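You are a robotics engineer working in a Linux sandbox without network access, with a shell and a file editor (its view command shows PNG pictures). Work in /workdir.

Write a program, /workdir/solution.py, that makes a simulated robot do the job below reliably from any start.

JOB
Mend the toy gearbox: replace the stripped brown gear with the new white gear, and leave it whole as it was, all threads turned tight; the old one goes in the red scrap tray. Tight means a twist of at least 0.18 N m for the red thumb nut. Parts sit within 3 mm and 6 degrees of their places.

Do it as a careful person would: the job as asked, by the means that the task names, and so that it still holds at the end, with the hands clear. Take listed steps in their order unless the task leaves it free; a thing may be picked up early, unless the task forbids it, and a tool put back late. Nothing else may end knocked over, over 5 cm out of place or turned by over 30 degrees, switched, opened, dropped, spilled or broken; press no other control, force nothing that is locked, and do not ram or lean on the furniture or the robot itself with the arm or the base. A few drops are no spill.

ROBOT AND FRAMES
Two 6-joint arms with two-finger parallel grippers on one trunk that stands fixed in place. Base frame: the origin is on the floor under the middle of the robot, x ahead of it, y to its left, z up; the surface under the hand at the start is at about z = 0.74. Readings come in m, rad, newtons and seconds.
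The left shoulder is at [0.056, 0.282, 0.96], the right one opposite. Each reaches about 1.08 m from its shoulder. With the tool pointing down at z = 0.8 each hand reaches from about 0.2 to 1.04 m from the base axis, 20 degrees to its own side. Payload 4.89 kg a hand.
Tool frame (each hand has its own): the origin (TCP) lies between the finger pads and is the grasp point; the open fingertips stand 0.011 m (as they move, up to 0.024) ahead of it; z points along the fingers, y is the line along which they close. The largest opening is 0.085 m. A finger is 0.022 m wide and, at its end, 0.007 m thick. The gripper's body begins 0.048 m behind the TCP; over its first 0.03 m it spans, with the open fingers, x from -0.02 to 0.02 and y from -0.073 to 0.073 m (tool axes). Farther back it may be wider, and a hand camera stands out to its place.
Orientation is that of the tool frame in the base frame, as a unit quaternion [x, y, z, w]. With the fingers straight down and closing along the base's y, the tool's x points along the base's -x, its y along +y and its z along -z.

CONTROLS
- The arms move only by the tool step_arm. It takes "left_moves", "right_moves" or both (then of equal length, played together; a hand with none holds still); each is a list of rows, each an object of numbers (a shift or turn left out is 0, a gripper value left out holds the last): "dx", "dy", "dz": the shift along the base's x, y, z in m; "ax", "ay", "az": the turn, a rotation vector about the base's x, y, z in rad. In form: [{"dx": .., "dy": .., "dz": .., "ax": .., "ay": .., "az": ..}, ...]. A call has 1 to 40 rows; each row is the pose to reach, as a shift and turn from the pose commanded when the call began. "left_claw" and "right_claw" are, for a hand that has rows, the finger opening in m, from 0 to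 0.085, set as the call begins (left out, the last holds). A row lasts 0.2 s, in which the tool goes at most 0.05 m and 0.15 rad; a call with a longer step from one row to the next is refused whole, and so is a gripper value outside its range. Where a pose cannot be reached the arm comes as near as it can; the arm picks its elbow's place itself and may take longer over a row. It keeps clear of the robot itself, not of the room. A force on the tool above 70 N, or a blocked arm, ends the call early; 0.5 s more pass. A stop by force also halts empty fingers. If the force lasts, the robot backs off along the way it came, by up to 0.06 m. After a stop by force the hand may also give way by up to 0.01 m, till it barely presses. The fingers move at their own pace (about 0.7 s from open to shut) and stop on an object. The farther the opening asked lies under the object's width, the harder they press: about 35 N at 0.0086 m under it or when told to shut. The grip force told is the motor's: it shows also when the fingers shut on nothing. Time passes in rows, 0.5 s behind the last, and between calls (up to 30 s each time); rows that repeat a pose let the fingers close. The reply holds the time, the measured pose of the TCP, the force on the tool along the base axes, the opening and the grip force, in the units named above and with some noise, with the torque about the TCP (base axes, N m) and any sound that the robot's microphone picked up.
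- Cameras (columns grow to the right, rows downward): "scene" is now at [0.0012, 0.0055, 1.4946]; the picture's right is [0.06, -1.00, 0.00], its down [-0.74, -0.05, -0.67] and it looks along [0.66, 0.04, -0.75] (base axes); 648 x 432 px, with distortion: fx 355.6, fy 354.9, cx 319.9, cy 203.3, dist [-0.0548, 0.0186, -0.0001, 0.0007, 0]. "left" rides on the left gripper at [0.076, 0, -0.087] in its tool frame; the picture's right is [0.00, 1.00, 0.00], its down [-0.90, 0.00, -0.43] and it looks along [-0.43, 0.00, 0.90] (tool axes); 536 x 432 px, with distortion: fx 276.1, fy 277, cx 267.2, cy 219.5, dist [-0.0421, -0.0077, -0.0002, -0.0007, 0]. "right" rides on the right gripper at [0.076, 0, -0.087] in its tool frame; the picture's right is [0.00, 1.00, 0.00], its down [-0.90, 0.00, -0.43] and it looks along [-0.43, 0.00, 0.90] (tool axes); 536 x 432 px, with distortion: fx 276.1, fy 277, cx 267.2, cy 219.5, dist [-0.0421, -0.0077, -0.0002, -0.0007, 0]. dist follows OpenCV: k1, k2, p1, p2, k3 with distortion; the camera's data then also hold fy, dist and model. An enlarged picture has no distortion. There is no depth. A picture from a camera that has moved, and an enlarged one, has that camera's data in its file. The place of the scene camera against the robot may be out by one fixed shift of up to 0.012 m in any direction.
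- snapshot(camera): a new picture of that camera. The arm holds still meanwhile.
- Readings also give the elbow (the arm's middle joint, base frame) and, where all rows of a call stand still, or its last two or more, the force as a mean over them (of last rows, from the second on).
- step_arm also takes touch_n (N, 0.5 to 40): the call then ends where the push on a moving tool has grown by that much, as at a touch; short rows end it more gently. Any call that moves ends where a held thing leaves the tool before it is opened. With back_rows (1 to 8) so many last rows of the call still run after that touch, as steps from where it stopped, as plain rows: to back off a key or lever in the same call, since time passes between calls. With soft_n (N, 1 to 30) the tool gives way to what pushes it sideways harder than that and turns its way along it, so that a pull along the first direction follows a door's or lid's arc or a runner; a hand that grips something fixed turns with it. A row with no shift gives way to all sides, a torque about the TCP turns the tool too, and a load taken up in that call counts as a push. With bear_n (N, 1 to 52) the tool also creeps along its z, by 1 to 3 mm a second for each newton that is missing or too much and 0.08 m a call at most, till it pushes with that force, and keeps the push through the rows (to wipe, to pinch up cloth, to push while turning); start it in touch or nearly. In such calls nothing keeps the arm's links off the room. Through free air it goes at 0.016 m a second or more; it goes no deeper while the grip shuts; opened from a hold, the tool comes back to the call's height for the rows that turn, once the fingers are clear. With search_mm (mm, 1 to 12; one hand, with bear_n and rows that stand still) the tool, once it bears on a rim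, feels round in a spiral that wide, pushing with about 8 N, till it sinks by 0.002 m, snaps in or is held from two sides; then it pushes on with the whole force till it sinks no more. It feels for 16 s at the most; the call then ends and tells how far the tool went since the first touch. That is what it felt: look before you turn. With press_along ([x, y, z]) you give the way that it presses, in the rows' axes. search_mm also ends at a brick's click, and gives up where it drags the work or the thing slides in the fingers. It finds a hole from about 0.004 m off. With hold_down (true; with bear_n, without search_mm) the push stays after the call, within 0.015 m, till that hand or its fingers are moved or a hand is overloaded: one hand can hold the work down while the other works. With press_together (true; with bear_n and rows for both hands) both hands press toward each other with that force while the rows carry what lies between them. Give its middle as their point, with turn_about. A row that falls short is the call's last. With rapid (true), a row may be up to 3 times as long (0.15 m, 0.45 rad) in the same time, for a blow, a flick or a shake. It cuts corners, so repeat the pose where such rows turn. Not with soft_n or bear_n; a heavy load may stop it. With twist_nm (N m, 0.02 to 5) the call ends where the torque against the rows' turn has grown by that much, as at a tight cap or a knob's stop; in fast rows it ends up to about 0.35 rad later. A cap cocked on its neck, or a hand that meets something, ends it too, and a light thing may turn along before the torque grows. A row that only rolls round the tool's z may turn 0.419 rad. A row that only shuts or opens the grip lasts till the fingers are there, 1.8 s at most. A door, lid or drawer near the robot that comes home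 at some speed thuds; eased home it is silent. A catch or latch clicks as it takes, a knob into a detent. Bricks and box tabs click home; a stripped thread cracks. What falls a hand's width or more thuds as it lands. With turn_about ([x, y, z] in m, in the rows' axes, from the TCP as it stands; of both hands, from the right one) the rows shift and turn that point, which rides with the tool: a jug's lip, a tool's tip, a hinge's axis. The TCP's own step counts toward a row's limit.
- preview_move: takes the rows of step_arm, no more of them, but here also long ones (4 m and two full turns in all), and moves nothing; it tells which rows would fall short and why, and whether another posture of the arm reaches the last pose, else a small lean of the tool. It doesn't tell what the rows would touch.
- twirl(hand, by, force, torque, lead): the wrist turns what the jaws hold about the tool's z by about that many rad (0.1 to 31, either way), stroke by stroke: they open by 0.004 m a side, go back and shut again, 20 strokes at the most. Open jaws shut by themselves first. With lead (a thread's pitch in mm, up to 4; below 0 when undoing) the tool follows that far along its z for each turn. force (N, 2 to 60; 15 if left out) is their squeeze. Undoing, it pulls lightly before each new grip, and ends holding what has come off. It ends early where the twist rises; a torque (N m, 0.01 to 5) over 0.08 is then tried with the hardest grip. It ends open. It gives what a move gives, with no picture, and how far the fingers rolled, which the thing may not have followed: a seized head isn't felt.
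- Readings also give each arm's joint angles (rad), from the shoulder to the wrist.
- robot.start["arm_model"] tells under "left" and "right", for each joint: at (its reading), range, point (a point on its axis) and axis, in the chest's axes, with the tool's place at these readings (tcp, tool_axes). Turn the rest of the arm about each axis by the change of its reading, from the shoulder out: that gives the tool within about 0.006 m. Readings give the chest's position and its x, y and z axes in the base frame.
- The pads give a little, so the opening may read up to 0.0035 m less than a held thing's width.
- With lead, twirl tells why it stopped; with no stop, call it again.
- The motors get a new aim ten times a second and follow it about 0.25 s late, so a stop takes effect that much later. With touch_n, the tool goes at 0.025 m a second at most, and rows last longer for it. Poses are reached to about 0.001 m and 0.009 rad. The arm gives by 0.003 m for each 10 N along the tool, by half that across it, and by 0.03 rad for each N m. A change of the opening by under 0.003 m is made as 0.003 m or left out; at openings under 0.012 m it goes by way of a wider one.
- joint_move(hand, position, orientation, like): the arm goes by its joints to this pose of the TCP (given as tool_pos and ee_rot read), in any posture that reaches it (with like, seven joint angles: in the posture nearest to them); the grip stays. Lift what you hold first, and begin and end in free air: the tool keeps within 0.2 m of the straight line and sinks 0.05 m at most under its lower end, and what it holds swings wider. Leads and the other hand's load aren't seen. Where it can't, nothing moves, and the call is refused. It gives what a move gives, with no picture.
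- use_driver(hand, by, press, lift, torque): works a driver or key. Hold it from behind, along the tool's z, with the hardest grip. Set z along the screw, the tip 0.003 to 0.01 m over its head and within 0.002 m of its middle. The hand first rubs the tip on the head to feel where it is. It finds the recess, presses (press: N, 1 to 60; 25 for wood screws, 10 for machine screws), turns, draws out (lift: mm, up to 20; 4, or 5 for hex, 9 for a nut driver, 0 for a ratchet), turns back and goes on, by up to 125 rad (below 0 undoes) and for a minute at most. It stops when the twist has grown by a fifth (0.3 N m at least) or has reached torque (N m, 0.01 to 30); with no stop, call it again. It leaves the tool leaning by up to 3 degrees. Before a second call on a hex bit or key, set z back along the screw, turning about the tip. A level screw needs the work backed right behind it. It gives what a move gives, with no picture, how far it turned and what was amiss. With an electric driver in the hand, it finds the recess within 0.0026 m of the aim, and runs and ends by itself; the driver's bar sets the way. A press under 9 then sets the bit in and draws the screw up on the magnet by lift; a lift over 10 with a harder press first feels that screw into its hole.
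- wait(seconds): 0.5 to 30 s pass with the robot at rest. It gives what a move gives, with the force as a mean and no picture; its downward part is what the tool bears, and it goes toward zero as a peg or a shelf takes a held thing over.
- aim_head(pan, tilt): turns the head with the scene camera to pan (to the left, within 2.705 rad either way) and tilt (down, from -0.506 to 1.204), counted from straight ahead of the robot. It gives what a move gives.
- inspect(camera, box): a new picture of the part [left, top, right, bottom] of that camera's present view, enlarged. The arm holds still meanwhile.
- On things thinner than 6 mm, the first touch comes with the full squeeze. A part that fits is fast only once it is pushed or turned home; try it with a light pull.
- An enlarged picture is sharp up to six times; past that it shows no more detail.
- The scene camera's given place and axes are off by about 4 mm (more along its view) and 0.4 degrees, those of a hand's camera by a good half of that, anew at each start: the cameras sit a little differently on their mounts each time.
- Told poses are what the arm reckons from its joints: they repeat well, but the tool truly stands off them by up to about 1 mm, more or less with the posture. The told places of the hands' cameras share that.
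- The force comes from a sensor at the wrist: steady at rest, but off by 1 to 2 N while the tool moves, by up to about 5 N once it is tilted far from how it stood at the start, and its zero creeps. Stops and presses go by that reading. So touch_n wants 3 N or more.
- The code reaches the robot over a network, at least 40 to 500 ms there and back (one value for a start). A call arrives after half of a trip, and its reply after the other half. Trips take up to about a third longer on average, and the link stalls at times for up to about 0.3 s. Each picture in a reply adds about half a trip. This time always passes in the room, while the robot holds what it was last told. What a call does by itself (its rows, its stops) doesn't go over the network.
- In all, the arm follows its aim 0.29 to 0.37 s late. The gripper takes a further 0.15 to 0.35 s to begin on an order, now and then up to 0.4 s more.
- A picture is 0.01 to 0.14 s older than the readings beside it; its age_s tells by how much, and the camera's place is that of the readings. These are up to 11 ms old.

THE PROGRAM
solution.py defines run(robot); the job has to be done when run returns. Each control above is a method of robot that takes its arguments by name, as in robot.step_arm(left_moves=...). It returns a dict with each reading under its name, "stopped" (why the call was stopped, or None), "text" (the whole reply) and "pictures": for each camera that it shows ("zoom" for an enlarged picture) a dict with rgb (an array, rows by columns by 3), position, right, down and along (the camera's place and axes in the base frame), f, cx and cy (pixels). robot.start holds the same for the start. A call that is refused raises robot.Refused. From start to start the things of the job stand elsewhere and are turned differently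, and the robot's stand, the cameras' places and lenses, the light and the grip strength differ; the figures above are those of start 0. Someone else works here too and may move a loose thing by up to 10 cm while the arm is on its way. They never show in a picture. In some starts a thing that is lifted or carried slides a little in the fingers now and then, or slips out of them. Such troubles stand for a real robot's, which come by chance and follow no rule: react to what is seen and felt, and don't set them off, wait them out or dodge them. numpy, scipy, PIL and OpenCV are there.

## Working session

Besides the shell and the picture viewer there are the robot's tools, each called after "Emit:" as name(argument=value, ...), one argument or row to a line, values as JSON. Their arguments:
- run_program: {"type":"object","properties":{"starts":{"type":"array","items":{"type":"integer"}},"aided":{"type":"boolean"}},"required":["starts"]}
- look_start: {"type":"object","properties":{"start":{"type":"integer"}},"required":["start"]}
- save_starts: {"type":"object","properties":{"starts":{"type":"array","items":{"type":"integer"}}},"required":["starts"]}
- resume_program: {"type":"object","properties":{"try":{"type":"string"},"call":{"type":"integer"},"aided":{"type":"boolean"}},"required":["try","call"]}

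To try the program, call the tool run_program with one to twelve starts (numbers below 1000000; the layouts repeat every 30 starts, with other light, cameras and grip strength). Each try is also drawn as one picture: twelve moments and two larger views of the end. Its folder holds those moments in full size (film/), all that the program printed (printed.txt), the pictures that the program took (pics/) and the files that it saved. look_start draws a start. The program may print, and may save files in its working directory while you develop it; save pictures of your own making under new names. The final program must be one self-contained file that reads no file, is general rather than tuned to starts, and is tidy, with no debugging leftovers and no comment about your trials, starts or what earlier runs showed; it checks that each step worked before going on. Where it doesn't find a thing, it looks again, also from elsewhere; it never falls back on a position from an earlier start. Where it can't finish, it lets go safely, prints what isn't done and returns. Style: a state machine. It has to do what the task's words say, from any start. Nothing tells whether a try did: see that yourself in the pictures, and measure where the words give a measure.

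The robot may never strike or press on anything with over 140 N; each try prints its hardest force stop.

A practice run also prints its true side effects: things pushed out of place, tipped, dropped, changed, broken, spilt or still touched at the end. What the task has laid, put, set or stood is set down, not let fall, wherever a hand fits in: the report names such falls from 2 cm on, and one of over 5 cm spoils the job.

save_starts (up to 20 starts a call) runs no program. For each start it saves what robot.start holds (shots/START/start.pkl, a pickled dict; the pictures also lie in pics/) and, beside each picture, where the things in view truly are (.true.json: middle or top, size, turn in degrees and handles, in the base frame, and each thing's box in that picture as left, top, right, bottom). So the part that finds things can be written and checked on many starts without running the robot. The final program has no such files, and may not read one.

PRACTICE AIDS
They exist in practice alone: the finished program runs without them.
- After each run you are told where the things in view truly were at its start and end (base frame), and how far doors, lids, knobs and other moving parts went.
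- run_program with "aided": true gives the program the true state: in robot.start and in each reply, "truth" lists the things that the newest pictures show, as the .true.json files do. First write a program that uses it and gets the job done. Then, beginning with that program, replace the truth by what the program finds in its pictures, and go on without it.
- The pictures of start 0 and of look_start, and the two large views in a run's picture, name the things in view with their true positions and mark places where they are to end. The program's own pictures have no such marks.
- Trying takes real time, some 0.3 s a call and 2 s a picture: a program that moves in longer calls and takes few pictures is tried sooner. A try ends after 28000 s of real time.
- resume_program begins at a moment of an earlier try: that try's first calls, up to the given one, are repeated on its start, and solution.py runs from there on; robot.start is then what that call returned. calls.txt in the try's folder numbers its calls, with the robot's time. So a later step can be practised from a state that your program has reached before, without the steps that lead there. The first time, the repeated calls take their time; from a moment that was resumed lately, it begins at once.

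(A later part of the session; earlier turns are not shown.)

```bash
cd /workdir; grep -v step_arm runs/017_start3/log.txt | grep -v 'tint' | cut -c1-170 | awk '/pin_down/{m=$5; next} {print $0 (m?" m="m:""); m=""}' | head -120; grep -B12 -A6 'Trying again' runs/017_start3/log.txt | cut -c1-200
```

```text
   0.0 STATE locate red thumb nut 
   6.7 STATE survey red thumb nut 
  10.1   SURVEY err [-2.98 -2.39  0.  ] tilt 0.0/0 yaw -89.8/-90.0 at [0.722, -0.13, 0.776] m=0.81
  10.1 STATE calibrate red thumb nut 
  45.8   CAL table 739.90 [ 73.5    0.94 -85.2 ] err [-0.19  0.37 -0.1 ] tilt 0.0/0 yaw -89.8/-90.0 at [0.722, -0.13, 0.776] m=0.84
  45.8 STATE prepare red thumb nut 
  45.8 STATE seek red thumb nut 
  47.7   RECOG red thumb nut err [-0.28  0.12 -0.1 ] tilt 0.0/0 yaw -89.8/-90.0 at [0.722, -0.13, 0.803] m=0.87
  47.7 STATE unscrew red thumb nut 
  78.6       twirl 0 {'hand': 'right', 'by': -6.283185307179586, 'force': 15, 'lead': -1.0} [ 722.2 -129.8  826.1] F [-0.1, 0.0, -0.1] w 38.9  -6.283
 116.8       twirl 0 {'hand': 'right', 'by': -6.283185307179586, 'force': 15, 'lead': -1.0} [ 721.8 -128.9  827.4] F [-0.3, 0.0, 0.1] w 38.9  -6.283
 155.6       twirl 0 {'hand': 'right', 'by': -6.283185307179586, 'force': 15, 'lead': -1.0} [ 722.3 -129.1  827.2] F [-0.4, 0.3, 0.0] w 38.9  -6.283
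 194.1       twirl 0 {'hand': 'right', 'by': -6.283185307179586, 'force': 15, 'lead': -1.0} [ 721.4 -129.4  826.7] F [-0.7, 0.1, 0.2] w 38.9  -6.283
 232.6       twirl 0 {'hand': 'right', 'by': -6.283185307179586, 'force': 15, 'lead': -1.0} [ 722.3 -129.6  826.6] F [-0.5, 0.2, 0.4] w 38.9  -6.283
 270.8       twirl 0 {'hand': 'right', 'by': -6.283185307179586, 'force': 15, 'lead': -1.0} [ 722.  -129.6  826.6] F [-0.2, -0.1, 0.0] w 38.9  -6.283
 291.8       twirl 0 {'hand': 'right', 'by': -6.283185307179586, 'force': 15, 'lead': -1.0} [ 721.9 -129.2  832.3] F [-0.3, 0.1, 0.0] w 26.1 it has come off its thread an
 294.7   HAND red thumb nut [-0.23 -0.07 25.52] err [-0.32  0.09 -0.72] tilt 0.5/0 yaw 159.3/158.0 at [0.722, -0.129, 0.826] m=0.87
 294.7 STATE put_aside red thumb nut 
 294.7   SPOT red thumb nut [-96.7   17.49   0.  ]
 309.3 STATE recover red thumb nut the red thumb nut slipped out of the fingers
PRINT Trying again: the red thumb nut slipped out of the fingers.
 311.1 STATE prepare red thumb nut 
 311.1 STATE seek red thumb nut 
 313.9   RECOG red thumb nut err [-0.03 -0.39 -0.1 ] tilt 0.0/0 yaw -89.8/-106.0 at [0.627, -0.112, 0.747] m=0.91
PRINT The red thumb nut is laid aside.
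 313.9 STATE prepare clear bridge 
 313.9 STATE seek clear bridge 
 316.5   RECOG clear bridge err [-0.15  0.26 -0.1 ] tilt 0.0/0 yaw -89.5/-90.0 at [0.722, -0.13, 0.791] m=0.87
 316.5 STATE pick_up clear bridge 
 324.8   HAND clear bridge [-0.38 -0.27 25.81] err [-0.09  0.21 -0.61] tilt 0.0/0 yaw -89.4/-90.0 at [0.722, -0.13, 0.817] m=0.84
 324.8 STATE put_aside clear bridge 
 324.8   SPOT clear bridge [-150.7   -40.51    0.  ]
 336.1 STATE check clear bridge 
 337.7   RECOG clear bridge err [-0.52 -0.32 -0.1 ] tilt 0.0/0 yaw -89.8/-90.0 at [0.571, -0.17, 0.745] m=0.70
PRINT The clear bridge is laid aside.
 337.7 STATE prepare blue gear 
 337.7 STATE seek blue gear 
 340.6   RECOG blue gear err [-0.18  0.47  0.4 ] tilt 0.0/0 yaw -89.8/-90.0 at [0.722, -0.13, 0.768] m=0.38
 340.6 STATE pick_up blue gear 
 351.2   HAND blue gear [-0.65 -0.01 46.72] err [ 0.22  0.45 -0.03] tilt 0.0/0 yaw -89.8/-90.0 at [0.721, -0.13, 0.827] m=0.37
 351.2 STATE put_aside blue gear 
 351.2   SPOT blue gear [-16.7  179.49   0.  ]
 362.5 STATE check blue gear 
 364.1   RECOG blue gear err [ 0.18 -0.43  0.4 ] tilt 0.0/0 yaw -89.8/-90.0 at [0.705, 0.05, 0.756] m=0.52
PRINT The blue gear is laid aside.
 364.1 STATE prepare stripped brown gear 
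 369.0   RECOG red scrap tray err [-1.34 -0.23 -0.1 ] tilt 0.0/0 yaw 93.7/-87.0 at [0.604, 0.02, 0.752] m=0.90
 374.8   RECOG red scrap tray err [-0.05  1.05 -0.1 ] tilt 0.0/0 yaw 93.8/-87.0 at [0.604, 0.02, 0.752] m=0.91
 374.8 STATE seek stripped brown gear 
 377.8   RECOG stripped brown gear err [-0.36 -0.39 -0.1 ] tilt 0.0/0 yaw -89.8/-90.0 at [0.722, -0.096, 0.763] m=0.31
 377.8 STATE pick_up stripped brown gear 
 387.1   HAND stripped brown gear [ 0.57 -0.03 32.97] err [-0.22 -0.13  0.23] tilt 0.0/0 yaw -89.9/-90.0 at [0.721, -0.096, 0.792] m=0.23
 387.1 STATE scrap stripped brown gear 
 390.6   RECOG red scrap tray err [-0.24  0.95 -0.1 ] tilt 0.0/0 yaw 93.6/-87.0 at [0.604, 0.02, 0.752] m=0.72
 399.9 STATE check stripped brown gear 
 401.4   RECOG stripped brown gear err [-0.34 -0.3  -0.1 ] tilt 0.0/0 yaw -89.9/-90.0 at [0.604, 0.021, 0.755] m=0.37
PRINT The stripped brown gear is put in the scrap tray.
 401.4 STATE prepare new white gear 
 404.6   POSTS err [ 0.7   0.25 -0.1 ] tilt 0.0/0 yaw -89.6/-90.0 at [0.721, -0.13, 0.776] m=0.73
 404.6 STATE seek new white gear 
 409.7   RECOG new white gear err [ 0.57 -0.05 -0.1 ] tilt 0.0/0 yaw 0.0/13.0 at [0.642, -0.178, 0.751] m=0.43
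 413.2   RECOG new white gear err [-0.04 -0.1  -0.1 ] tilt 0.0/0 yaw 0.0/13.0 at [0.642, -0.178, 0.751] m=0.42
 413.2 STATE pick_up new white gear 
 421.2   HAND new white gear [-0.58 -0.07 32.94] err [-0.2  -0.14  0.66] tilt 0.0/0 yaw -30.0/13.0 at [0.642, -0.178, 0.762] m=0.19
 421.2 STATE mount new white gear 
 426.5   HAND new white gear [-0.49 -0.07 32.81] err [-0.13  0.47  0.19] tilt 0.1/0 yaw -89.8/-47.0 at [0.722, -0.097, 0.799] m=0.25
 437.0 STATE check new white gear 
 438.6   RECOG new white gear err [-0.09 -0.64 -0.1 ] tilt 0.0/0 yaw -89.6/-46.0 at [0.722, -0.096, 0.763] m=0.33
PRINT The new white gear is mounted.
 438.6 STATE prepare blue gear 
 440.7   POSTS err [-0.1  -0.11 -0.1 ] tilt 0.0/0 yaw -90.1/-90.0 at [0.722, -0.13, 0.776] m=0.64
 440.7 STATE seek blue gear 
 444.0   RECOG blue gear err [ 0.05 -0.36  0.4 ] tilt 0.0/0 yaw -89.8/-90.0 at [0.705, 0.05, 0.756] m=0.52
 444.0 STATE pick_up blue gear 
 451.8   HAND blue gear [ 0.28  0.   46.54] err [ 0.17 -0.62 -0.44] tilt 0.0/0 yaw -90.1/-90.0 at [0.705, 0.05, 0.768] m=0.41
 451.8 STATE mount blue gear 
 455.7   HAND blue gear [ 0.14  0.   46.69] err [-0.04 -0.26 -0.39] tilt 0.2/0 yaw -90.1/-90.0 at [0.722, -0.13, 0.835] m=0.38
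 466.9 STATE check blue gear 
 468.3   RECOG blue gear err [0.13 0.54 0.4 ] tilt 0.0/0 yaw -90.1/-90.0 at [0.722, -0.13, 0.768] m=0.40
PRINT The blue gear is mounted.
 468.3 STATE prepare clear bridge 
 470.7   POSTS err [-0.19  0.11 -0.1 ] tilt 0.0/0 yaw -90.0/-90.0 at [0.722, -0.13, 0.776] m=0.66
 470.7 STATE seek clear bridge 
 473.8   RECOG clear bridge err [-0.28 -0.29 -0.1 ] tilt 0.0/0 yaw -89.8/-90.0 at [0.571, -0.17, 0.745] m=0.69
 473.8 STATE pick_up clear bridge 
 481.6   HAND clear bridge [ 0.5  -0.24 26.12] err [-1.   -0.17 -0.72] tilt 0.1/0 yaw -89.8/-90.0 at [0.571, -0.17, 0.757] m=0.68
 481.6 STATE mount clear bridge 
 485.6   HAND clear bridge [ 0.71 -0.28 26.04] err [ 0.2   0.5  -0.53] tilt 0.3/0 yaw -89.8/-90.0 at [0.722, -0.13, 0.824] m=0.80
 494.1 STATE check clear bridge 
 495.3   RECOG clear bridge err [-0.79 -0.17 -0.1 ] tilt 0.0/0 yaw -89.8/-90.0 at [0.722, -0.13, 0.791] m=0.84
PRINT The clear bridge is mounted.
 495.3 STATE prepare red thumb nut 
 497.8   POSTS err [-0.36 -0.17 -0.1 ] tilt 0.0/0 yaw -90.0/-90.0 at [0.722, -0.13, 0.776] m=0.50
 497.8 STATE seek red thumb nut 
 500.6   RECOG red thumb nut err [-0.17 -0.6  -0.1 ] tilt 0.0/0 yaw -89.8/-106.0 at [0.627, -0.112, 0.747] m=0.89
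 500.6 STATE pick_up red thumb nut 
 509.3   HAND red thumb nut [-0.23 -0.09 26.77] err [-0.4  -0.29 -0.07] tilt 0.0/0 yaw -60.0/-106.0 at [0.627, -0.112, 0.759] m=0.85
 509.3 STATE mount red thumb nut 
 513.1   HAND red thumb nut [-0.28 -0.1  26.85] err [-0.19  0.26 -0.15] tilt 0.3/0 yaw -89.8/-136.0 at [0.722, -0.131, 0.825] m=0.84
 518.3 STATE tighten red thumb nut 
 547.5       twirl 0 {'hand': 'right', 'by': 6.283185307179586, 'force': 15, 'lead': 1.0, 'torque': 0.26} [ 722.1 -129.6  827.9] F [-0.5, 0.1, 0.4] w 38.3  6.283
 578.4       twirl 0 {'hand': 'right', 'by': 6.283185307179586, 'force': 15, 'lead': 1.0, 'torque': 0.26} [ 721.9 -129.4  823.9] F [-0.5, 0.0, 0.4] w 38.3  6.283
 609.4       twirl 0 {'hand': 'right', 'by': 6.283185307179586, 'force': 15, 'lead': 1.0, 'torque': 0.26} [ 721.9 -129.6  823.4] F [-0.6, -0.5, 0.2] w 38.3  6.283
 640.0       twirl 0 {'hand': 'right', 'by': 6.283185307179586, 'force': 15, 'lead': 1.0, 'torque': 0.26} [ 721.7 -129.5  822.5] F [-0.1, -0.3, 0.6] w 38.3  6.283
 670.9       twirl 0 {'hand': 'right', 'by': 6.283185307179586, 'force': 15, 'lead': 1.0, 'torque': 0.26} [ 721.2 -129.9  824.3] F [-0.1, 0.1, 0.4] w 38.3  6.283
 701.9       twirl 0 {'hand': 'right', 'by': 6.283185307179586, 'force': 15, 'lead': 1.0, 'torque': 0.26} [ 721.1 -129.7  823.9] F [-0.5, -0.1, 0.3] w 38.3  6.283
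 717.2       twirl 0 {'hand': 'right', 'by': 6.283185307179586, 'force': 15, 'lead': 1.0, 'torque': 0.26} [ 721.6 -129.5  824.1] F [-0.6, 0.3, 0.1] w 38.3 the twist at th
 718.4 STATE check red thumb nut 
 720.5   RECOG red thumb nut err [-0.07  0.35 -0.1 ] tilt 0.0/0 yaw -90.0/-151.0 at [0.722, -0.13, 0.803] m=0.87
PRINT The red thumb nut is mounted.
 720.5 STATE finish  
PRINT The gearbox is mended.
 725.4 END gearbox case [0.722, -0.13, 0.776] t0 y-90.0| red thumb nut [0.722, -0.13, 0.803] t0 y-151.0| clear bridge [0.722, -0.13, 0.791] t0 y-90.0| blue gear [0.722, -
 272.0       step_arm 1 {'right_claw': 0.039} [ 722.  -129.6  826.7] F [-0.4, -0.1, 0.3] w 38.9  
 291.8       twirl 0 {'hand': 'right', 'by': -6.283185307179586, 'force': 15, 'lead': -1.0} [ 721.9 -129.2  832.3] F [-0.3, 0.1, 0.0] w 26.1 it has come off its thread and is still held -4.363
 293.0       step_arm 1 {'right_claw': 0.0} [ 721.9 -129.2  832.2] F [-0.3, 0.2, 0.2] w 26.1  
 294.7       step_arm 4 {} [ 721.8 -129.2  843.8] F [-0.3, 0.3, 0.0] w 26.1  
 294.7    pin_down v10 match 0.87 [ 721.34 -128.67  817.93] tilt 0.8
 294.7   HAND red thumb nut [-0.23 -0.07 25.52] err [-0.32  0.09 -0.72] tilt 0.5/0 yaw 159.3/158.0 at [0.722, -0.129, 0.826]
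 294.7 STATE put_aside red thumb nut 
 294.7   SPOT red thumb nut [-96.7   17.49   0.  ]
 304.3       step_arm 40 {} [ 634.6 -114.4  862.3] F [0.1, 0.1, 0.1] w 26.1  
 307.7       step_arm 12 {} [ 625.3 -112.7  801. ] F [-0.3, 0.4, 0.1] w 26.1  
 309.3       step_arm 17 {'touch_n': 3.5} [ 624.7 -111.7  788.9] F [0.0, 0.1, 0.6] w 0.0 stopped in row 5 (right hand): the held thing left the tool; 
 309.3 STATE recover red thumb nut the red thumb nut slipped out of the fingers
PRINT Trying again: the red thumb nut slipped out of the fingers.
 311.1       step_arm 4 {} [ 624.6 -111.5  809.1] F [-0.6, 0.3, 0.0] w 0.0  
 311.1 STATE prepare red thumb nut 
 311.1 STATE seek red thumb nut 
 313.9       step_arm 9 {'right_claw': 0.041999999999999996} [ 624.7 -112.2  862.2] F [-0.4, 0.0, 0.0] w 42.0  
 313.9    pin_down v11 match 0.91 [ 627.01 -112.44  740.09] tilt 0.6
 313.9    tint 0.67
```

```bash
cd /workdir && cat mk.sh && cat src/a_head.py && cat src/b_vision.py
```

```text
#!/bin/bash
# mk.sh [debug [script]]
cd /workdir; cat src/a_head.py src/b_vision.py src/c_arm.py src/d_job.py > sol.py
if [ -n "$1" ]; then cat sol.py src/z_debug.py $2 > solution.py; else cp sol.py solution.py; fi
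python3 -m py_compile solution.py && wc -l sol.py
"""Mends the toy gearbox with one arm, guided by its hand camera and by touch.

The nut, the bridge and the blue gear are laid aside, the brown gear goes into the scrap tray,
and the white gear and the other parts go on in turn. Things are found by matching their known
outlines with the edges in the pictures. Every step ends with a look at its result, and a step
that went wrong is taken up again from what is then seen.
"""
from dataclasses import dataclass
from functools import cached_property

import cv2
import numpy as np
from scipy import ndimage
from scipy.optimize import least_squares
from scipy.signal import fftconvolve
from scipy.spatial.transform import Rotation as Rot

PI = np.pi
MM = 1e-3
UP = np.array([0.0, 0.0, 1.0])
DOWN = Rot.from_quat([0, 1, 0, 0])


class Setback(Exception):
    """A step did not work, and may be tried again."""


class GiveUp(Exception):
    """The job cannot be finished."""


# ---------------------------------------------------------------------------------- geometry

class Pose:
    """A place and a turn; `a * b` is the pose b, given in the frame a, in the outer frame."""

    def __init__(self, at, turn=Rot.identity()):
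        self.at, self.turn = np.array(at, float), turn

    def __mul__(self, other):
        return Pose(self.apply(other.at), self.turn * other.turn)

    def apply(self, points):
        return self.at + self.turn.apply(points)

    def inverse(self):
        return Pose(-self.turn.inv().apply(self.at), self.turn.inv())

    def nudged(self, shift, twist=(0, 0, 0)):
        return Pose(self.at + shift, Rot.from_rotvec(twist) * self.turn)

    def swung(self, pivot, twist):
        turn = Rot.from_rotvec(twist)
        return Pose(pivot + turn.apply(self.at - pivot), turn * self.turn)

    @property
    def axis(self):
        return self.turn.apply(UP)

    @property
    def tilt(self):
        return np.arccos(np.clip(self.axis[2], -1, 1))

    @property
    def yaw(self):
        x = self.turn.apply([1, 0, 0])
        return np.arctan2(x[1], x[0])


def level(at, yaw=0.0):
    return Pose(at, Rot.from_rotvec(UP * yaw))


def nearest(angle, to, period=2 * PI):
    return to + (angle - to + period / 2) % period - period / 2


def shortest_turn(start, end):
    """The rotation vector that takes one direction to another."""
    cross = np.cross(start, end)
    sine = np.linalg.norm(cross)
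    return np.arctan2(sine, np.dot(start, end)) * (cross / sine if sine > 1e-9 else np.array([1.0, 0, 0]))


# ---------------------------------------------------------------------------------- the things

def outline(points, tangents, z, weight, exact=True):
    """Edge points (given in mm) as rows of x, y, z, tangent x, tangent y, weight, exactness."""
    n = len(points)
    return np.c_[points.real * MM, points.imag * MM, np.full(n, z * MM),
                 tangents.real, tangents.imag, np.full(n, weight / n), np.full(n, exact)]


def circle(radius, z, weight, centre=0):
    out = np.exp(2j * PI * np.linspace(0, 1, int(24 + 6 * radius), endpoint=False))
    return outline(centre + radius * out, 1j * out, z, weight)


def teeth(root, tip, z, weight):
    """A toothed rim, however it is turned: its root and tip circles, and flanks between them."""
    out = np.exp(2j * PI * np.linspace(0, 1, int(12 * tip), endpoint=False))
    radii = np.resize([0.7 * root + 0.3 * tip, 0.3 * root + 0.7 * tip], len(out))
    return np.r_[circle(root, z, weight), circle(tip, z, 0.6 * weight),
                 outline(radii * out, out, z, weight, exact=False)]


def rails(length, width, z, weight, way=1):
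    """Two parallel edges, along x or (way=1j) along y."""
    along = np.linspace(-0.45, 0.45, int(4 + length / 3)) * length
    points = np.r_[along - 0.5j * width, along + 0.5j * width]
    return outline(way * points, np.full(len(points), way), z, weight)


def rectangle(length, width, z, weight):
    return np.r_[rails(length, width, z, weight * 2 / 3), rails(width, length, z, weight / 3, way=1j)]


# Colours: hue and its play in degrees, least and most saturation.
RED = (0, 11, 0.11, 1)
BROWN = (36, 8, 0.07, 0.21)
YELLOW = (46, 10, 0.15, 1)
GREEN = (138, 18, 0.08, 1)
BLUE = (-137, 16, 0.1, 1)
CLEAR = (-152, 25, 0.016, 0.08)
GREY = (0, 180, 0, 0.05)


@dataclass(eq=False)
class Thing:
    name: str
    shape: np.ndarray      # its edges as seen from above, from the middle of its foot
    colour: tuple
    sure: float            # the match from which on it counts as seen
    radius: float          # its footprint is all within `radius` of a line `stretch` to each side
    height: float
    stretch: float = 0.0
    width: float = 0.0     # between the fingers
    tips: float = 0.0      # of the fingers, above its foot
    seat: tuple = ()       # its foot in the gearbox's frame
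    post: float = 0.0      # the top of what it goes on


# The gearbox's frame lies on the table under the stud, with x from the motor to the green gear.
STUD_TOP, PIN_TOP, PIN_X, THREAD_START = 0.067, 0.037, -0.0335, 0.0625
PLATE = np.vstack([rectangle(222, 88, 6, 2)]
                  + [circle(3, 7, 0.15, x + 1j * y) for x in (-105, 105) for y in (-37, 37)])
POSTS = np.r_[circle(2, 67, 1), rails(2, 6, 65, 0.3), circle(2, 36, 0.8, PIN_X / MM)]
STEP_GEAR = np.r_[teeth(19.8, 22, 7, 1), teeth(6.8, 9, 22, 0.5), circle(2.25, 22, 0.7)]

NUT = Thing('red thumb nut',
            np.r_[circle(5.05, 14, 1), circle(3.15, 14, 0.6), circle(12, 14, 0.5), circle(12.7, 12.8, 0.5)],
            RED, sure=0.6, radius=0.013, height=0.014, width=0.026, tips=0.0025,
            seat=(0, 0, 0.056), post=STUD_TOP)
BRIDGE = Thing('clear bridge',
               np.vstack([rectangle(188, 22, 10, 2), circle(3.6, 10, 0.4)]
                         + [circle(3.2, 10, 0.3, x) for x in (-86, 86)]),
               CLEAR, sure=0.42, radius=0.012, height=0.010, stretch=0.085, width=0.022, tips=0.002,
               seat=(0, 0, 0.046), post=STUD_TOP)
BLUE_GEAR = Thing('blue gear', np.r_[teeth(23.8, 26, 21, 1), circle(9, 33, 0.5), circle(3.25, 33, 0.7)],
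                  BLUE, sure=0.25, radius=0.026, height=0.033, width=0.018, tips=0.0225,
                  seat=(0, 0, 0.012), post=STUD_TOP)
OLD_GEAR = Thing('stripped brown gear', STEP_GEAR, BROWN, sure=0.16, radius=0.022, height=0.022,
                 width=0.016, tips=0.0095, seat=(PIN_X, 0, 0.012), post=PIN_TOP)
NEW_GEAR = Thing('new white gear', STEP_GEAR, GREY, sure=0.22, radius=0.022, height=0.022,
                 width=0.016, tips=0.0095, seat=(PIN_X, 0, 0.012), post=PIN_TOP)
TRAY = Thing('red scrap tray', np.r_[rectangle(100, 85, 24, 1), rectangle(94, 79, 24, 0.5)],
             RED, sure=0.3, radius=0.052, height=0.024, stretch=0.012)
GEARBOX = Thing('gearbox', PLATE, YELLOW, sure=0.35, radius=0.046, height=0.07, stretch=0.08)
TRAY_FLOOR = 0.004

ASIDE, SCRAP, MOUNT = 'laid aside', 'put in the scrap tray', 'mounted'
STEPS = [(NUT, ASIDE), (BRIDGE, ASIDE), (BLUE_GEAR, ASIDE), (OLD_GEAR, SCRAP),
         (NEW_GEAR, MOUNT), (BLUE_GEAR, MOUNT), (BRIDGE, MOUNT), (NUT, MOUNT)]


def gap(thing, pose, points):
    """How far points lie outside a thing's footprint."""
    offset = np.asarray(points)[..., :2] - pose.apply(UP * thing.height / 2)[:2]
    way = np.array([np.cos(pose.yaw), np.sin(pose.yaw)])
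    along = np.clip(offset @ way, -thing.stretch, thing.stretch)
    return np.linalg.norm(offset - along[..., None] * way, axis=-1) - thing.radius


def spine(thing, pose):
    return pose.apply(np.outer(np.linspace(-1, 1, 13), [thing.stretch, 0, 0]))


# ---------------------------------------------------------------------------------- seeing

def edge_field(rgb):
    """A complex picture: its size tells how clear an edge is, its angle is twice the normal's."""
    logs = np.log(cv2.GaussianBlur(rgb, (0, 0), 1.0) + 12)
    grey = logs.mean(2, keepdims=True)
    planes = np.dstack([grey, logs - grey])
    slope = cv2.Sobel(planes, cv2.CV_32F, 1, 0) + 1j * cv2.Sobel(planes, cv2.CV_32F, 0, 1)
    power = np.float32((np.abs(slope) ** 2).sum(2))
    grain = 4 * np.median(power) + 1e-3
    return (slope ** 2).sum(2) / (cv2.GaussianBlur(power, (0, 0), 2.0) + grain)


def sample(image, pixels):
    if np.iscomplexobj(image):
        return sample(np.float32(image.real), pixels) + 1j * sample(np.float32(image.imag), pixels)
    return cv2.remap(image, np.float32(pixels.real), np.float32(pixels.imag), cv2.INTER_LINEAR,
                     borderMode=cv2.BORDER_REPLICATE)


def grey_of(rgb):
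    """The colour in which a picture shows pale grey things such as the table."""
    pixels = rgb.reshape(-1, 3)
    grey = pixels.mean(1)
    pale = pixels[(grey >= np.median(grey)) & (np.ptp(pixels, axis=1) <= 0.4 * grey)]
    return np.median(pale if len(pale) else pixels, axis=0) + 1e-3


def painted(rgb, grey, colour):
    """Where a picture shows a colour."""
    hue, play, palest, deepest = colour
    mix = cv2.GaussianBlur(rgb, (0, 0), 0.8) / grey
    tint = mix @ np.exp(2j * PI * np.arange(3) / 3) / (mix.sum(-1) + 0.15)
    off = np.degrees(np.abs(np.angle(tint * np.exp(-1j * np.radians(hue)))))
    return (off <= play) & (np.abs(tint) >= palest) & (np.abs(tint) <= deepest) & (mix.mean(-1) > 0.1)


def camera_pose(picture):
    axes = np.array([picture['right'], picture['down'], picture['along']])
    return Pose(picture['position'], Rot.from_matrix(axes.T))


class View:
    """A picture and the pose of its camera. Pixels are complex numbers: column + 1j * row."""

    def __init__(self, picture, camera):
        self.picture, self.camera = picture, camera
        self.rgb = np.float32(picture['rgb'])

    @cached_property
    def edges(self):
        return edge_field(self.rgb)

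    def pixels(self, points):
        lens = self.picture
        local = (points - self.camera.at) @ self.camera.turn.as_matrix()
        depth = np.maximum(local[..., 2], MM)
        x, y = local[..., 0] / depth, local[..., 1] / depth
        if lens.get('dist') is not None:
            k1, k2, p1, p2, k3 = lens['dist']
            r = np.minimum(x * x + y * y, 2.0)
            gain = 1 + r * (k1 + r * (k2 + r * k3))
            x, y = (x * gain + 2 * p1 * x * y + p2 * (r + 2 * x * x),
                    y * gain + 2 * p2 * x * y + p1 * (r + 2 * y * y))
        return lens['cx'] + lens['f'] * x + 1j * (lens['cy'] + lens.get('fy', lens['f']) * y)

    def pixel_size(self, point):
        return max((point - self.camera.at) @ self.camera.axis, 0.02) / self.picture['f']

    def shows(self, pixels):
        rows, columns = self.rgb.shape[:2]
        return ((pixels.real > 2) & (pixels.real < columns - 3)
                & (pixels.imag > 2) & (pixels.imag < rows - 3))

    def plan(self, plane, cells, step):
        """The picture laid onto a plane (columns along its x), and where it covers the plane."""
        line = np.arange(-cells, cells + 1) * step
        x, y = plane.turn.apply([[1, 0, 0], [0, 1, 0]])
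        pixels = self.pixels(plane.at + line[None, :, None] * x + line[:, None, None] * y)
        blur = max(0.4 * step / self.pixel_size(plane.at), 0.3)
        return sample(cv2.GaussianBlur(self.rgb, (0, 0), blur), pixels), self.shows(pixels)

    def share(self, plane, cells, step, grey, colour, blur):
        """A plan of how much of a colour lies round each place."""
        image, covered = self.plan(plane, cells, step)
        return cv2.GaussianBlur(np.float32(painted(image, grey, colour) & covered), (0, 0), blur / step)

    def trace(self, shape, pose):
        """The pixels of a shape's edge points, and the normals there."""
        points = pose.apply(shape[:, :3])
        tangents = pose.turn.apply(np.c_[shape[:, 3:5], np.zeros(len(shape))])
        pixels = self.pixels(points)
        along = self.pixels(points + 0.1 * MM * tangents) - pixels
        return pixels, 1j * along / (np.abs(along) + 1e-12)

    def match(self, shape, pose):
        pixels, normals = self.trace(shape, pose)
        agreement = (sample(self.edges, pixels[None])[0] * normals.conj() ** 2).real
        return np.average(np.clip(agreement, -1, 1) * self.shows(pixels), weights=shape[:, 5])


def scan(view, shape, pose, span, step, yaws=(0.0,)):
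    """How well a shape matches when slid by up to `span` in its own plane: a map for each yaw."""
    size = int(np.hypot(shape[:, 0], shape[:, 1]).max() / step) + 2
    cells = int(span / step)
    maps = np.zeros((len(yaws), 2 * cells + 1, 2 * cells + 1))
    for z in np.unique(shape[:, 2]):
        rows = shape[shape[:, 2] == z]
        image, covered = view.plan(pose * Pose(z * UP), cells + size, step)
        field = edge_field(image) * covered
        field /= np.maximum(1, np.abs(field))
        for k, spin in enumerate(np.exp(1j * np.array(yaws))):
            where = np.round(size * (1 + 1j) - spin * (rows[:, 0] + 1j * rows[:, 1]) / step)
            tangents = spin * (rows[:, 3] + 1j * rows[:, 4])
            stencil = np.zeros((2 * size + 1, 2 * size + 1), np.complex64)
            np.add.at(stencil, (np.int32(where.imag), np.int32(where.real)), -rows[:, 5] * tangents.conj() ** 2)
            maps[k] += fftconvolve(field, stencil, 'valid').real
    return maps / shape[:, 5].sum()


def peaks(maps, pose, step, count=1, yaws=(0.0,)):
    """The best places in such maps, as (value, pose)."""
    best, middle, found = maps.max(0), maps.shape[1] // 2, []
    for _ in range(count):
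        row, column = np.unravel_index(best.argmax(), best.shape)
        shift = np.array([column - middle, row - middle, 0]) * step
        found.append((best[row, column], pose * level(shift, yaws[maps[:, row, column].argmax()])))
        cv2.circle(best, (int(column), int(row)), int(0.03 / step), -1, -1)
    return found


def fit(views, shape, guess, spread, window=0.6 * MM):
    """Draws a shape onto the nearest edges; `spread` tells how far its six freedoms may give."""
    rows = shape[shape[:, 6] > 0]
    weights = 60 * rows[:, 5] / rows[:, 5].sum()
    steps = np.linspace(-2.5, 2.5, 21)
    stiffness = (np.array(spread) + 1e-7) ** -2
    change = np.zeros(6)

    def posed(c):
        return guess.nudged(c[:3], c[3:])

    for width in np.geomspace(window, 0.15 * MM, 10):
        matrix, vector = np.diag(stiffness), -change * stiffness
        for view in views:
            pixels, normals = view.trace(rows, posed(change))
            reach = max(width / view.pixel_size(guess.at), 1.2)
            field = sample(view.edges, pixels[:, None] + normals[:, None] * steps * reach)
            pull = np.maximum((field * normals.conj()[:, None] ** 2).real, 0) ** 3 * np.exp(-steps ** 2 / 2)
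            total = pull.sum(1) + 1e-9
            trust = view.shows(pixels) * weights * total / (total + 1) / (0.3 * reach) ** 2
            moved = np.array([view.pixels(posed(change + d).apply(rows[:, :3])) for d in 1e-5 * np.eye(6)])
            slopes = ((moved - pixels) * normals.conj()).real / 1e-5
            matrix += slopes * trust @ slopes.T
            vector += slopes * trust @ (pull @ steps / total * reach)
        change += np.linalg.solve(matrix, vector)
    return np.mean([view.match(shape, posed(change)) for view in views]), posed(change)


def best_of(matches):
    return max(matches, key=lambda match: match[0])


def pin_down(view, shape, guesses, span, spread, yaws=(0.0,)):
    """The best match of a shape near any of the guesses, as (match, pose)."""
    step = max(1.5 * view.pixel_size(guesses[0].at), 0.2 * MM)
    _, pose = best_of([peaks(scan(view, shape, guess, span, step, yaws), guess, step, 1, yaws)[0]
                       for guess in guesses])
    return fit([view], shape, pose, spread, window=1.5 * step)
```

```bash
cd /workdir && cat src/c_arm.py && cat src/z_debug.py
```

```text
# ---------------------------------------------------------------------------------- the arm

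FINGER = 0.0238      # from the tool's origin to the tips of nearly shut fingers
WIDE_OPEN = 0.085
SWING = 0.14         # the most that a row turns


def hand_at(at, yaw=0.0):
    """The tool pointing down; with yaw 0 its camera is on the robot's side."""
    return level(at, yaw) * Pose((0, 0, 0), DOWN)


def lean_and_yaw(tool):
    lean = shortest_turn(-UP, tool.axis)
    return lean, (Rot.from_rotvec(-lean) * tool.turn * DOWN.inv()).as_rotvec()[2]


class Arm:
    def __init__(self, robot, side):
        self.robot, self.side, self.reading = robot, side, robot.start
        self.sign = 1 if side == 'left' else -1
        self.lens = robot.start['pictures'][side]
        self.mount = self.pose.inverse() * camera_pose(self.lens)
        self.base = np.array([0.06, 0.42 * self.sign, 0.96])

    def read(self, name):
        return self.reading[f'{self.side}_{name}']

    @property
    def pose(self):
        return Pose(self.read('tool_pos'), Rot.from_quat(self.read('ee_rot')))

    @property
    def opening(self):
        return self.read('grip_width')

    def outward(self, point):
        way = (point - self.base) * [1, 1, 0]
        return way / np.linalg.norm(way)

    def bearing(self, point):
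        way = self.outward(point)
        return np.arctan2(way[1], way[0])

    def slack(self, tool):
        """How much farther the arm could stretch at this pose."""
        wrist = tool.at - 0.242 * tool.axis - self.base
        heading = np.arctan2(wrist[1], wrist[0]) + self.sign * np.arcsin(min(1, 0.134 / np.hypot(*wrist[:2])))
        ahead = np.array([np.cos(heading), np.sin(heading), 0])
        link = np.cross(tool.axis, np.cross(UP, ahead))
        wrist = wrist - 0.1 * link / np.linalg.norm(link)
        return 0.8173 - np.hypot(wrist @ ahead, wrist[2])

    def within_reach(self, tool):
        while self.slack(tool) < 2 * MM:
            tool = tool.nudged(-2 * MM * self.outward(tool.at))
        return tool

    def leaned_to_reach(self, tool, pivot):
        """The pose, leaned outward about a point as far as is needed to reach it from above."""
        hinge = np.cross(self.outward(pivot), UP)
        for angle in np.arange(0, 0.62, 0.02):
            leaned = tool.swung(pivot, angle * hinge)
            if self.slack(leaned.nudged(0.04 * UP)) > 3 * MM:
                return leaned
        raise Setback('it is out of reach')

    def play(self, poses, claw=None, **options):
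        """Takes the tool through poses, a row each; tells why it stopped, if it did."""
        start = self.pose
        for first in range(0, len(poses), 40):
            rows = [dict(zip(('dx', 'dy', 'dz', 'ax', 'ay', 'az'),
                             map(float, np.r_[pose.at - start.at, (pose.turn * start.turn.inv()).as_rotvec()])))
                    for pose in poses[first:first + 40]]
            if claw is not None:
                options[f'{self.side}_claw'] = float(claw)
            self.reading = self.robot.step_arm(**{f'{self.side}_moves': rows}, **options)
            if self.reading['stopped']:
                return self.reading['stopped']
            start = poses[first + len(rows) - 1]
        return None

    def coordinates(self, tool):
        """Place, lean and yaw; the yaw counts from the middle of the wrist's range."""
        lean, yaw = lean_and_yaw(tool)
        return np.r_[tool.at, lean[:2], nearest(yaw, self.bearing(tool.at) - 0.16 * self.sign)]

    def move(self, *waypoints, claw=None, pace=0.04):
        """Eases from pose to pose. No last step is so short that the arm would leave it out."""
        poses, here = [], self.coordinates(self.pose)
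        for waypoint in waypoints:
            way = self.coordinates(waypoint) - here
            length, angle = np.linalg.norm(way[:3]), np.linalg.norm(way[3:5]) + abs(way[5])
            least = 1 / max(length / (2 * MM), angle / 0.015, 1e-9)
            if least > 1:
                continue
            count = int(np.ceil(PI / 2 * max(length / pace, angle / SWING)))
            shares = (1 - np.cos(PI * np.arange(1, count) / count)) / 2
            for q in here + np.outer(np.r_[shares[shares < 1 - least], 1], way):
                poses.append(hand_at(q[:3], q[5]).nudged(0, np.r_[q[3:5], 0]))
            here = here + way
        if poses or claw is not None:
            stop = self.play(poses or [self.pose], claw)
            if stop or np.linalg.norm(self.pose.at - waypoints[-1].at) > 5 * MM:
                raise Setback(stop or 'the hand did not get there')

    def sink(self, tool, force):
        """Goes straight down to a pose; tells whether a touch ended that."""
        drop = self.pose.at[2] - tool.at[2]
        heights = np.linspace(drop, 0, max(int(drop / (2.6 * MM)), 1) + 1)[1:]
        return bool(self.play([tool.nudged(h * UP) for h in heights], touch_n=force))

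    def grip(self, opening):
        self.play([self.pose], opening)

    def twirl(self, **options):
        self.reading = self.robot.twirl(hand=self.side, **options)
        return self.reading['stopped'] or ''

    def snapshot(self):
        return View(self.robot.snapshot(camera=self.side)['pictures'][self.side], self.pose * self.mount)

    def zoom(self, points, margin):
        """An enlarged picture that shows the points and all within `margin` of them."""
        wide = View(self.lens, self.pose * self.mount)
        around = np.vstack([np.eye(3)[:2], -np.eye(3)[:2]]) * margin
        pixels = wide.pixels(np.reshape(points, (-1, 1, 3)) + around)
        low = np.array([pixels.real.min(), pixels.imag.min()])
        high = np.array([pixels.real.max(), pixels.imag.max()])
        frame = np.array(wide.rgb.shape[1::-1])
        size = frame * np.clip(((high - low) / frame).max(), 1 / 6, 1)
        corner = np.clip((low + high - size) / 2, 0, frame - size)
        box = [int(edge) for edge in np.r_[corner, corner + size]]
        return View(self.robot.inspect(camera=self.side, box=box)['pictures']['zoom'], wide.camera)




# ======== debug harness
import pickle, time, traceback
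np.set_printoptions(precision=2, suppress=True, linewidth=200)
_LOG=open('log.txt','w'); _T={}; _VIEWS=[]; _M=[None]; _NOW=[0]
def log(*a): print('%6.1f'%_NOW[0],*a,file=_LOG,flush=True)
def _learn(r):
    for t in r.get('truth') or []: _T[t['name']]=t
    if 'time' in r: _NOW[0]=r['time']
class _Robot:
    def __init__(s,r): s.r=r;s.start=r.start;s.Refused=r.Refused;_learn(r.start)
    def __getattr__(s,k):
        f=getattr(s.r,k)
        def g(**kw):
            r=f(**kw);_learn(r);m=_M[0];side=m.arm.side if m.arm else 'right'
            if k in('step_arm','twirl'):
                o={a:b for a,b in kw.items() if not a.endswith('_moves')};n=len(kw.get(side+'_moves',[]))
                log('     ',k,n,o,np.array(r[side+'_tool_pos'])*1e3,'F',r[side+'_contact_force'],'w %.1f'%(r[side+'_grip_width']*1e3),(r['stopped'] or '')[:60],r.get('fingers rolled',''),*[l for l in r['text'].split('\n') if 'sound' in l or 'reach' in l])
            return r
        return g
def _truth(name):
    t=_T.get(name if name!='gearbox' else 'gearbox case')
    return t
def _err(thing,pose):
    t=_truth(thing.name)
    if pose is None or t is None: return 'truth %s'%(t and (t['centre'],t['tilt'],t['yaw']),)
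    c=pose.apply(UP*(thing.height/2 if thing is not GEARBOX else .036))
    return 'err %s tilt %.1f/%s yaw %.1f/%s at %s'%((c-t['centre'])*1e3,np.degrees(pose.tilt),t['tilt'],np.degrees(pose.yaw),t['yaw'],t['centre'])
def _wrap(cls,name,after):
    f=getattr(cls,name)
    def g(*a,**k):
        r=f(*a,**k);after(r,*a);return r
    g.__name__=name;setattr(cls,name,g)
def _keep(v,arm,*a):
    _VIEWS.append(dict(pic=v.picture,cam=(v.camera.at,v.camera.turn.as_quat()),tool=(arm.pose.at,arm.pose.turn.as_quat()),truth=dict(_T),t=_NOW[0],by=[f.name for f in traceback.extract_stack()[-7:-2] if f.name!='g'],part=_M[0].part.name if _M[0].steps else None))
_wrap(Arm,'zoom',_keep);_wrap(Arm,'snapshot',_keep)
_pd=pin_down
def pin_down(*a,**k):
    r=_pd(*a,**k);log('   pin_down v%d match %.2f'%(len(_VIEWS)-1,r[0]),r[1].at*1e3,'tilt %.1f'%np.degrees(r[1].tilt));return r
_wrap(Mender,'recognise',lambda r,m,th,*a:log('  RECOG' if r else '  NORECOG',th.name,_err(th,r)))
_wrap(Mender,'tinted',lambda r,m,*a:log('   tint %.2f'%r))
_wrap(Mender,'look_in_hand',lambda r,m:log('  HAND',m.part.name,m.held.at*1e3,_err(m.part,m.arm.pose*m.held)))
_wrap(Mender,'sight_posts',lambda r,m:log('  POSTS',_err(GEARBOX,m.gearbox)))
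_wrap(Mender,'survey',lambda r,m:log('  SURVEY',_err(GEARBOX,m.gearbox)))
_wrap(Mender,'calibrate',lambda r,m:log('  CAL table %.2f'%(m.table*1e3),m.arm.mount.at*1e3,_err(GEARBOX,m.gearbox)))
_wrap(Mender,'free_spot',lambda r,m:log('  SPOT',m.part.name,(r.at-m.gearbox.at)*1e3))
def _trace(name):
    f=getattr(Mender,name)
    def g(m):
        log('STATE',name,m.steps[0][0].name if m.steps else '',m.trouble if name in('recover','give_up') else '');return f(m)
    setattr(Mender,name,g)
for _n in 'locate survey calibrate prepare seek unscrew pick_up put_aside scrap mount tighten check recover finish give_up review'.split():
    if hasattr(Mender,_n): _trace(_n)
def run(robot):
    global print
    import builtins
    def print(*a,**k):
        if k.get('file'): builtins.print(*a,**k)
        else:
            builtins.print('PRINT',*a,file=_LOG,flush=True)
            if not str(a[0]).startswith('The ') or 'mended' in a[0]: builtins.print(*a)
    m=_M[0]=Mender(_Robot(robot))
    try:
        _script(m) if '_script' in globals() else m.run()
    except Exception:
        print(traceback.format_exc())
    log('END',*['%s %s t%s y%s|'%(n,_T[n]['centre'],_T[n]['tilt'],_T[n]['yaw']) for n in ['gearbox case']+[t.name for t in (NUT,BRIDGE,BLUE_GEAR,NEW_GEAR,OLD_GEAR,TRAY)] if n in _T],'cpu %.0f'%time.process_time())
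    pickle.dump(dict(views=_VIEWS,grey=m.grey,bare=m.bare,table=m.table),open('views.pkl','wb'))
```

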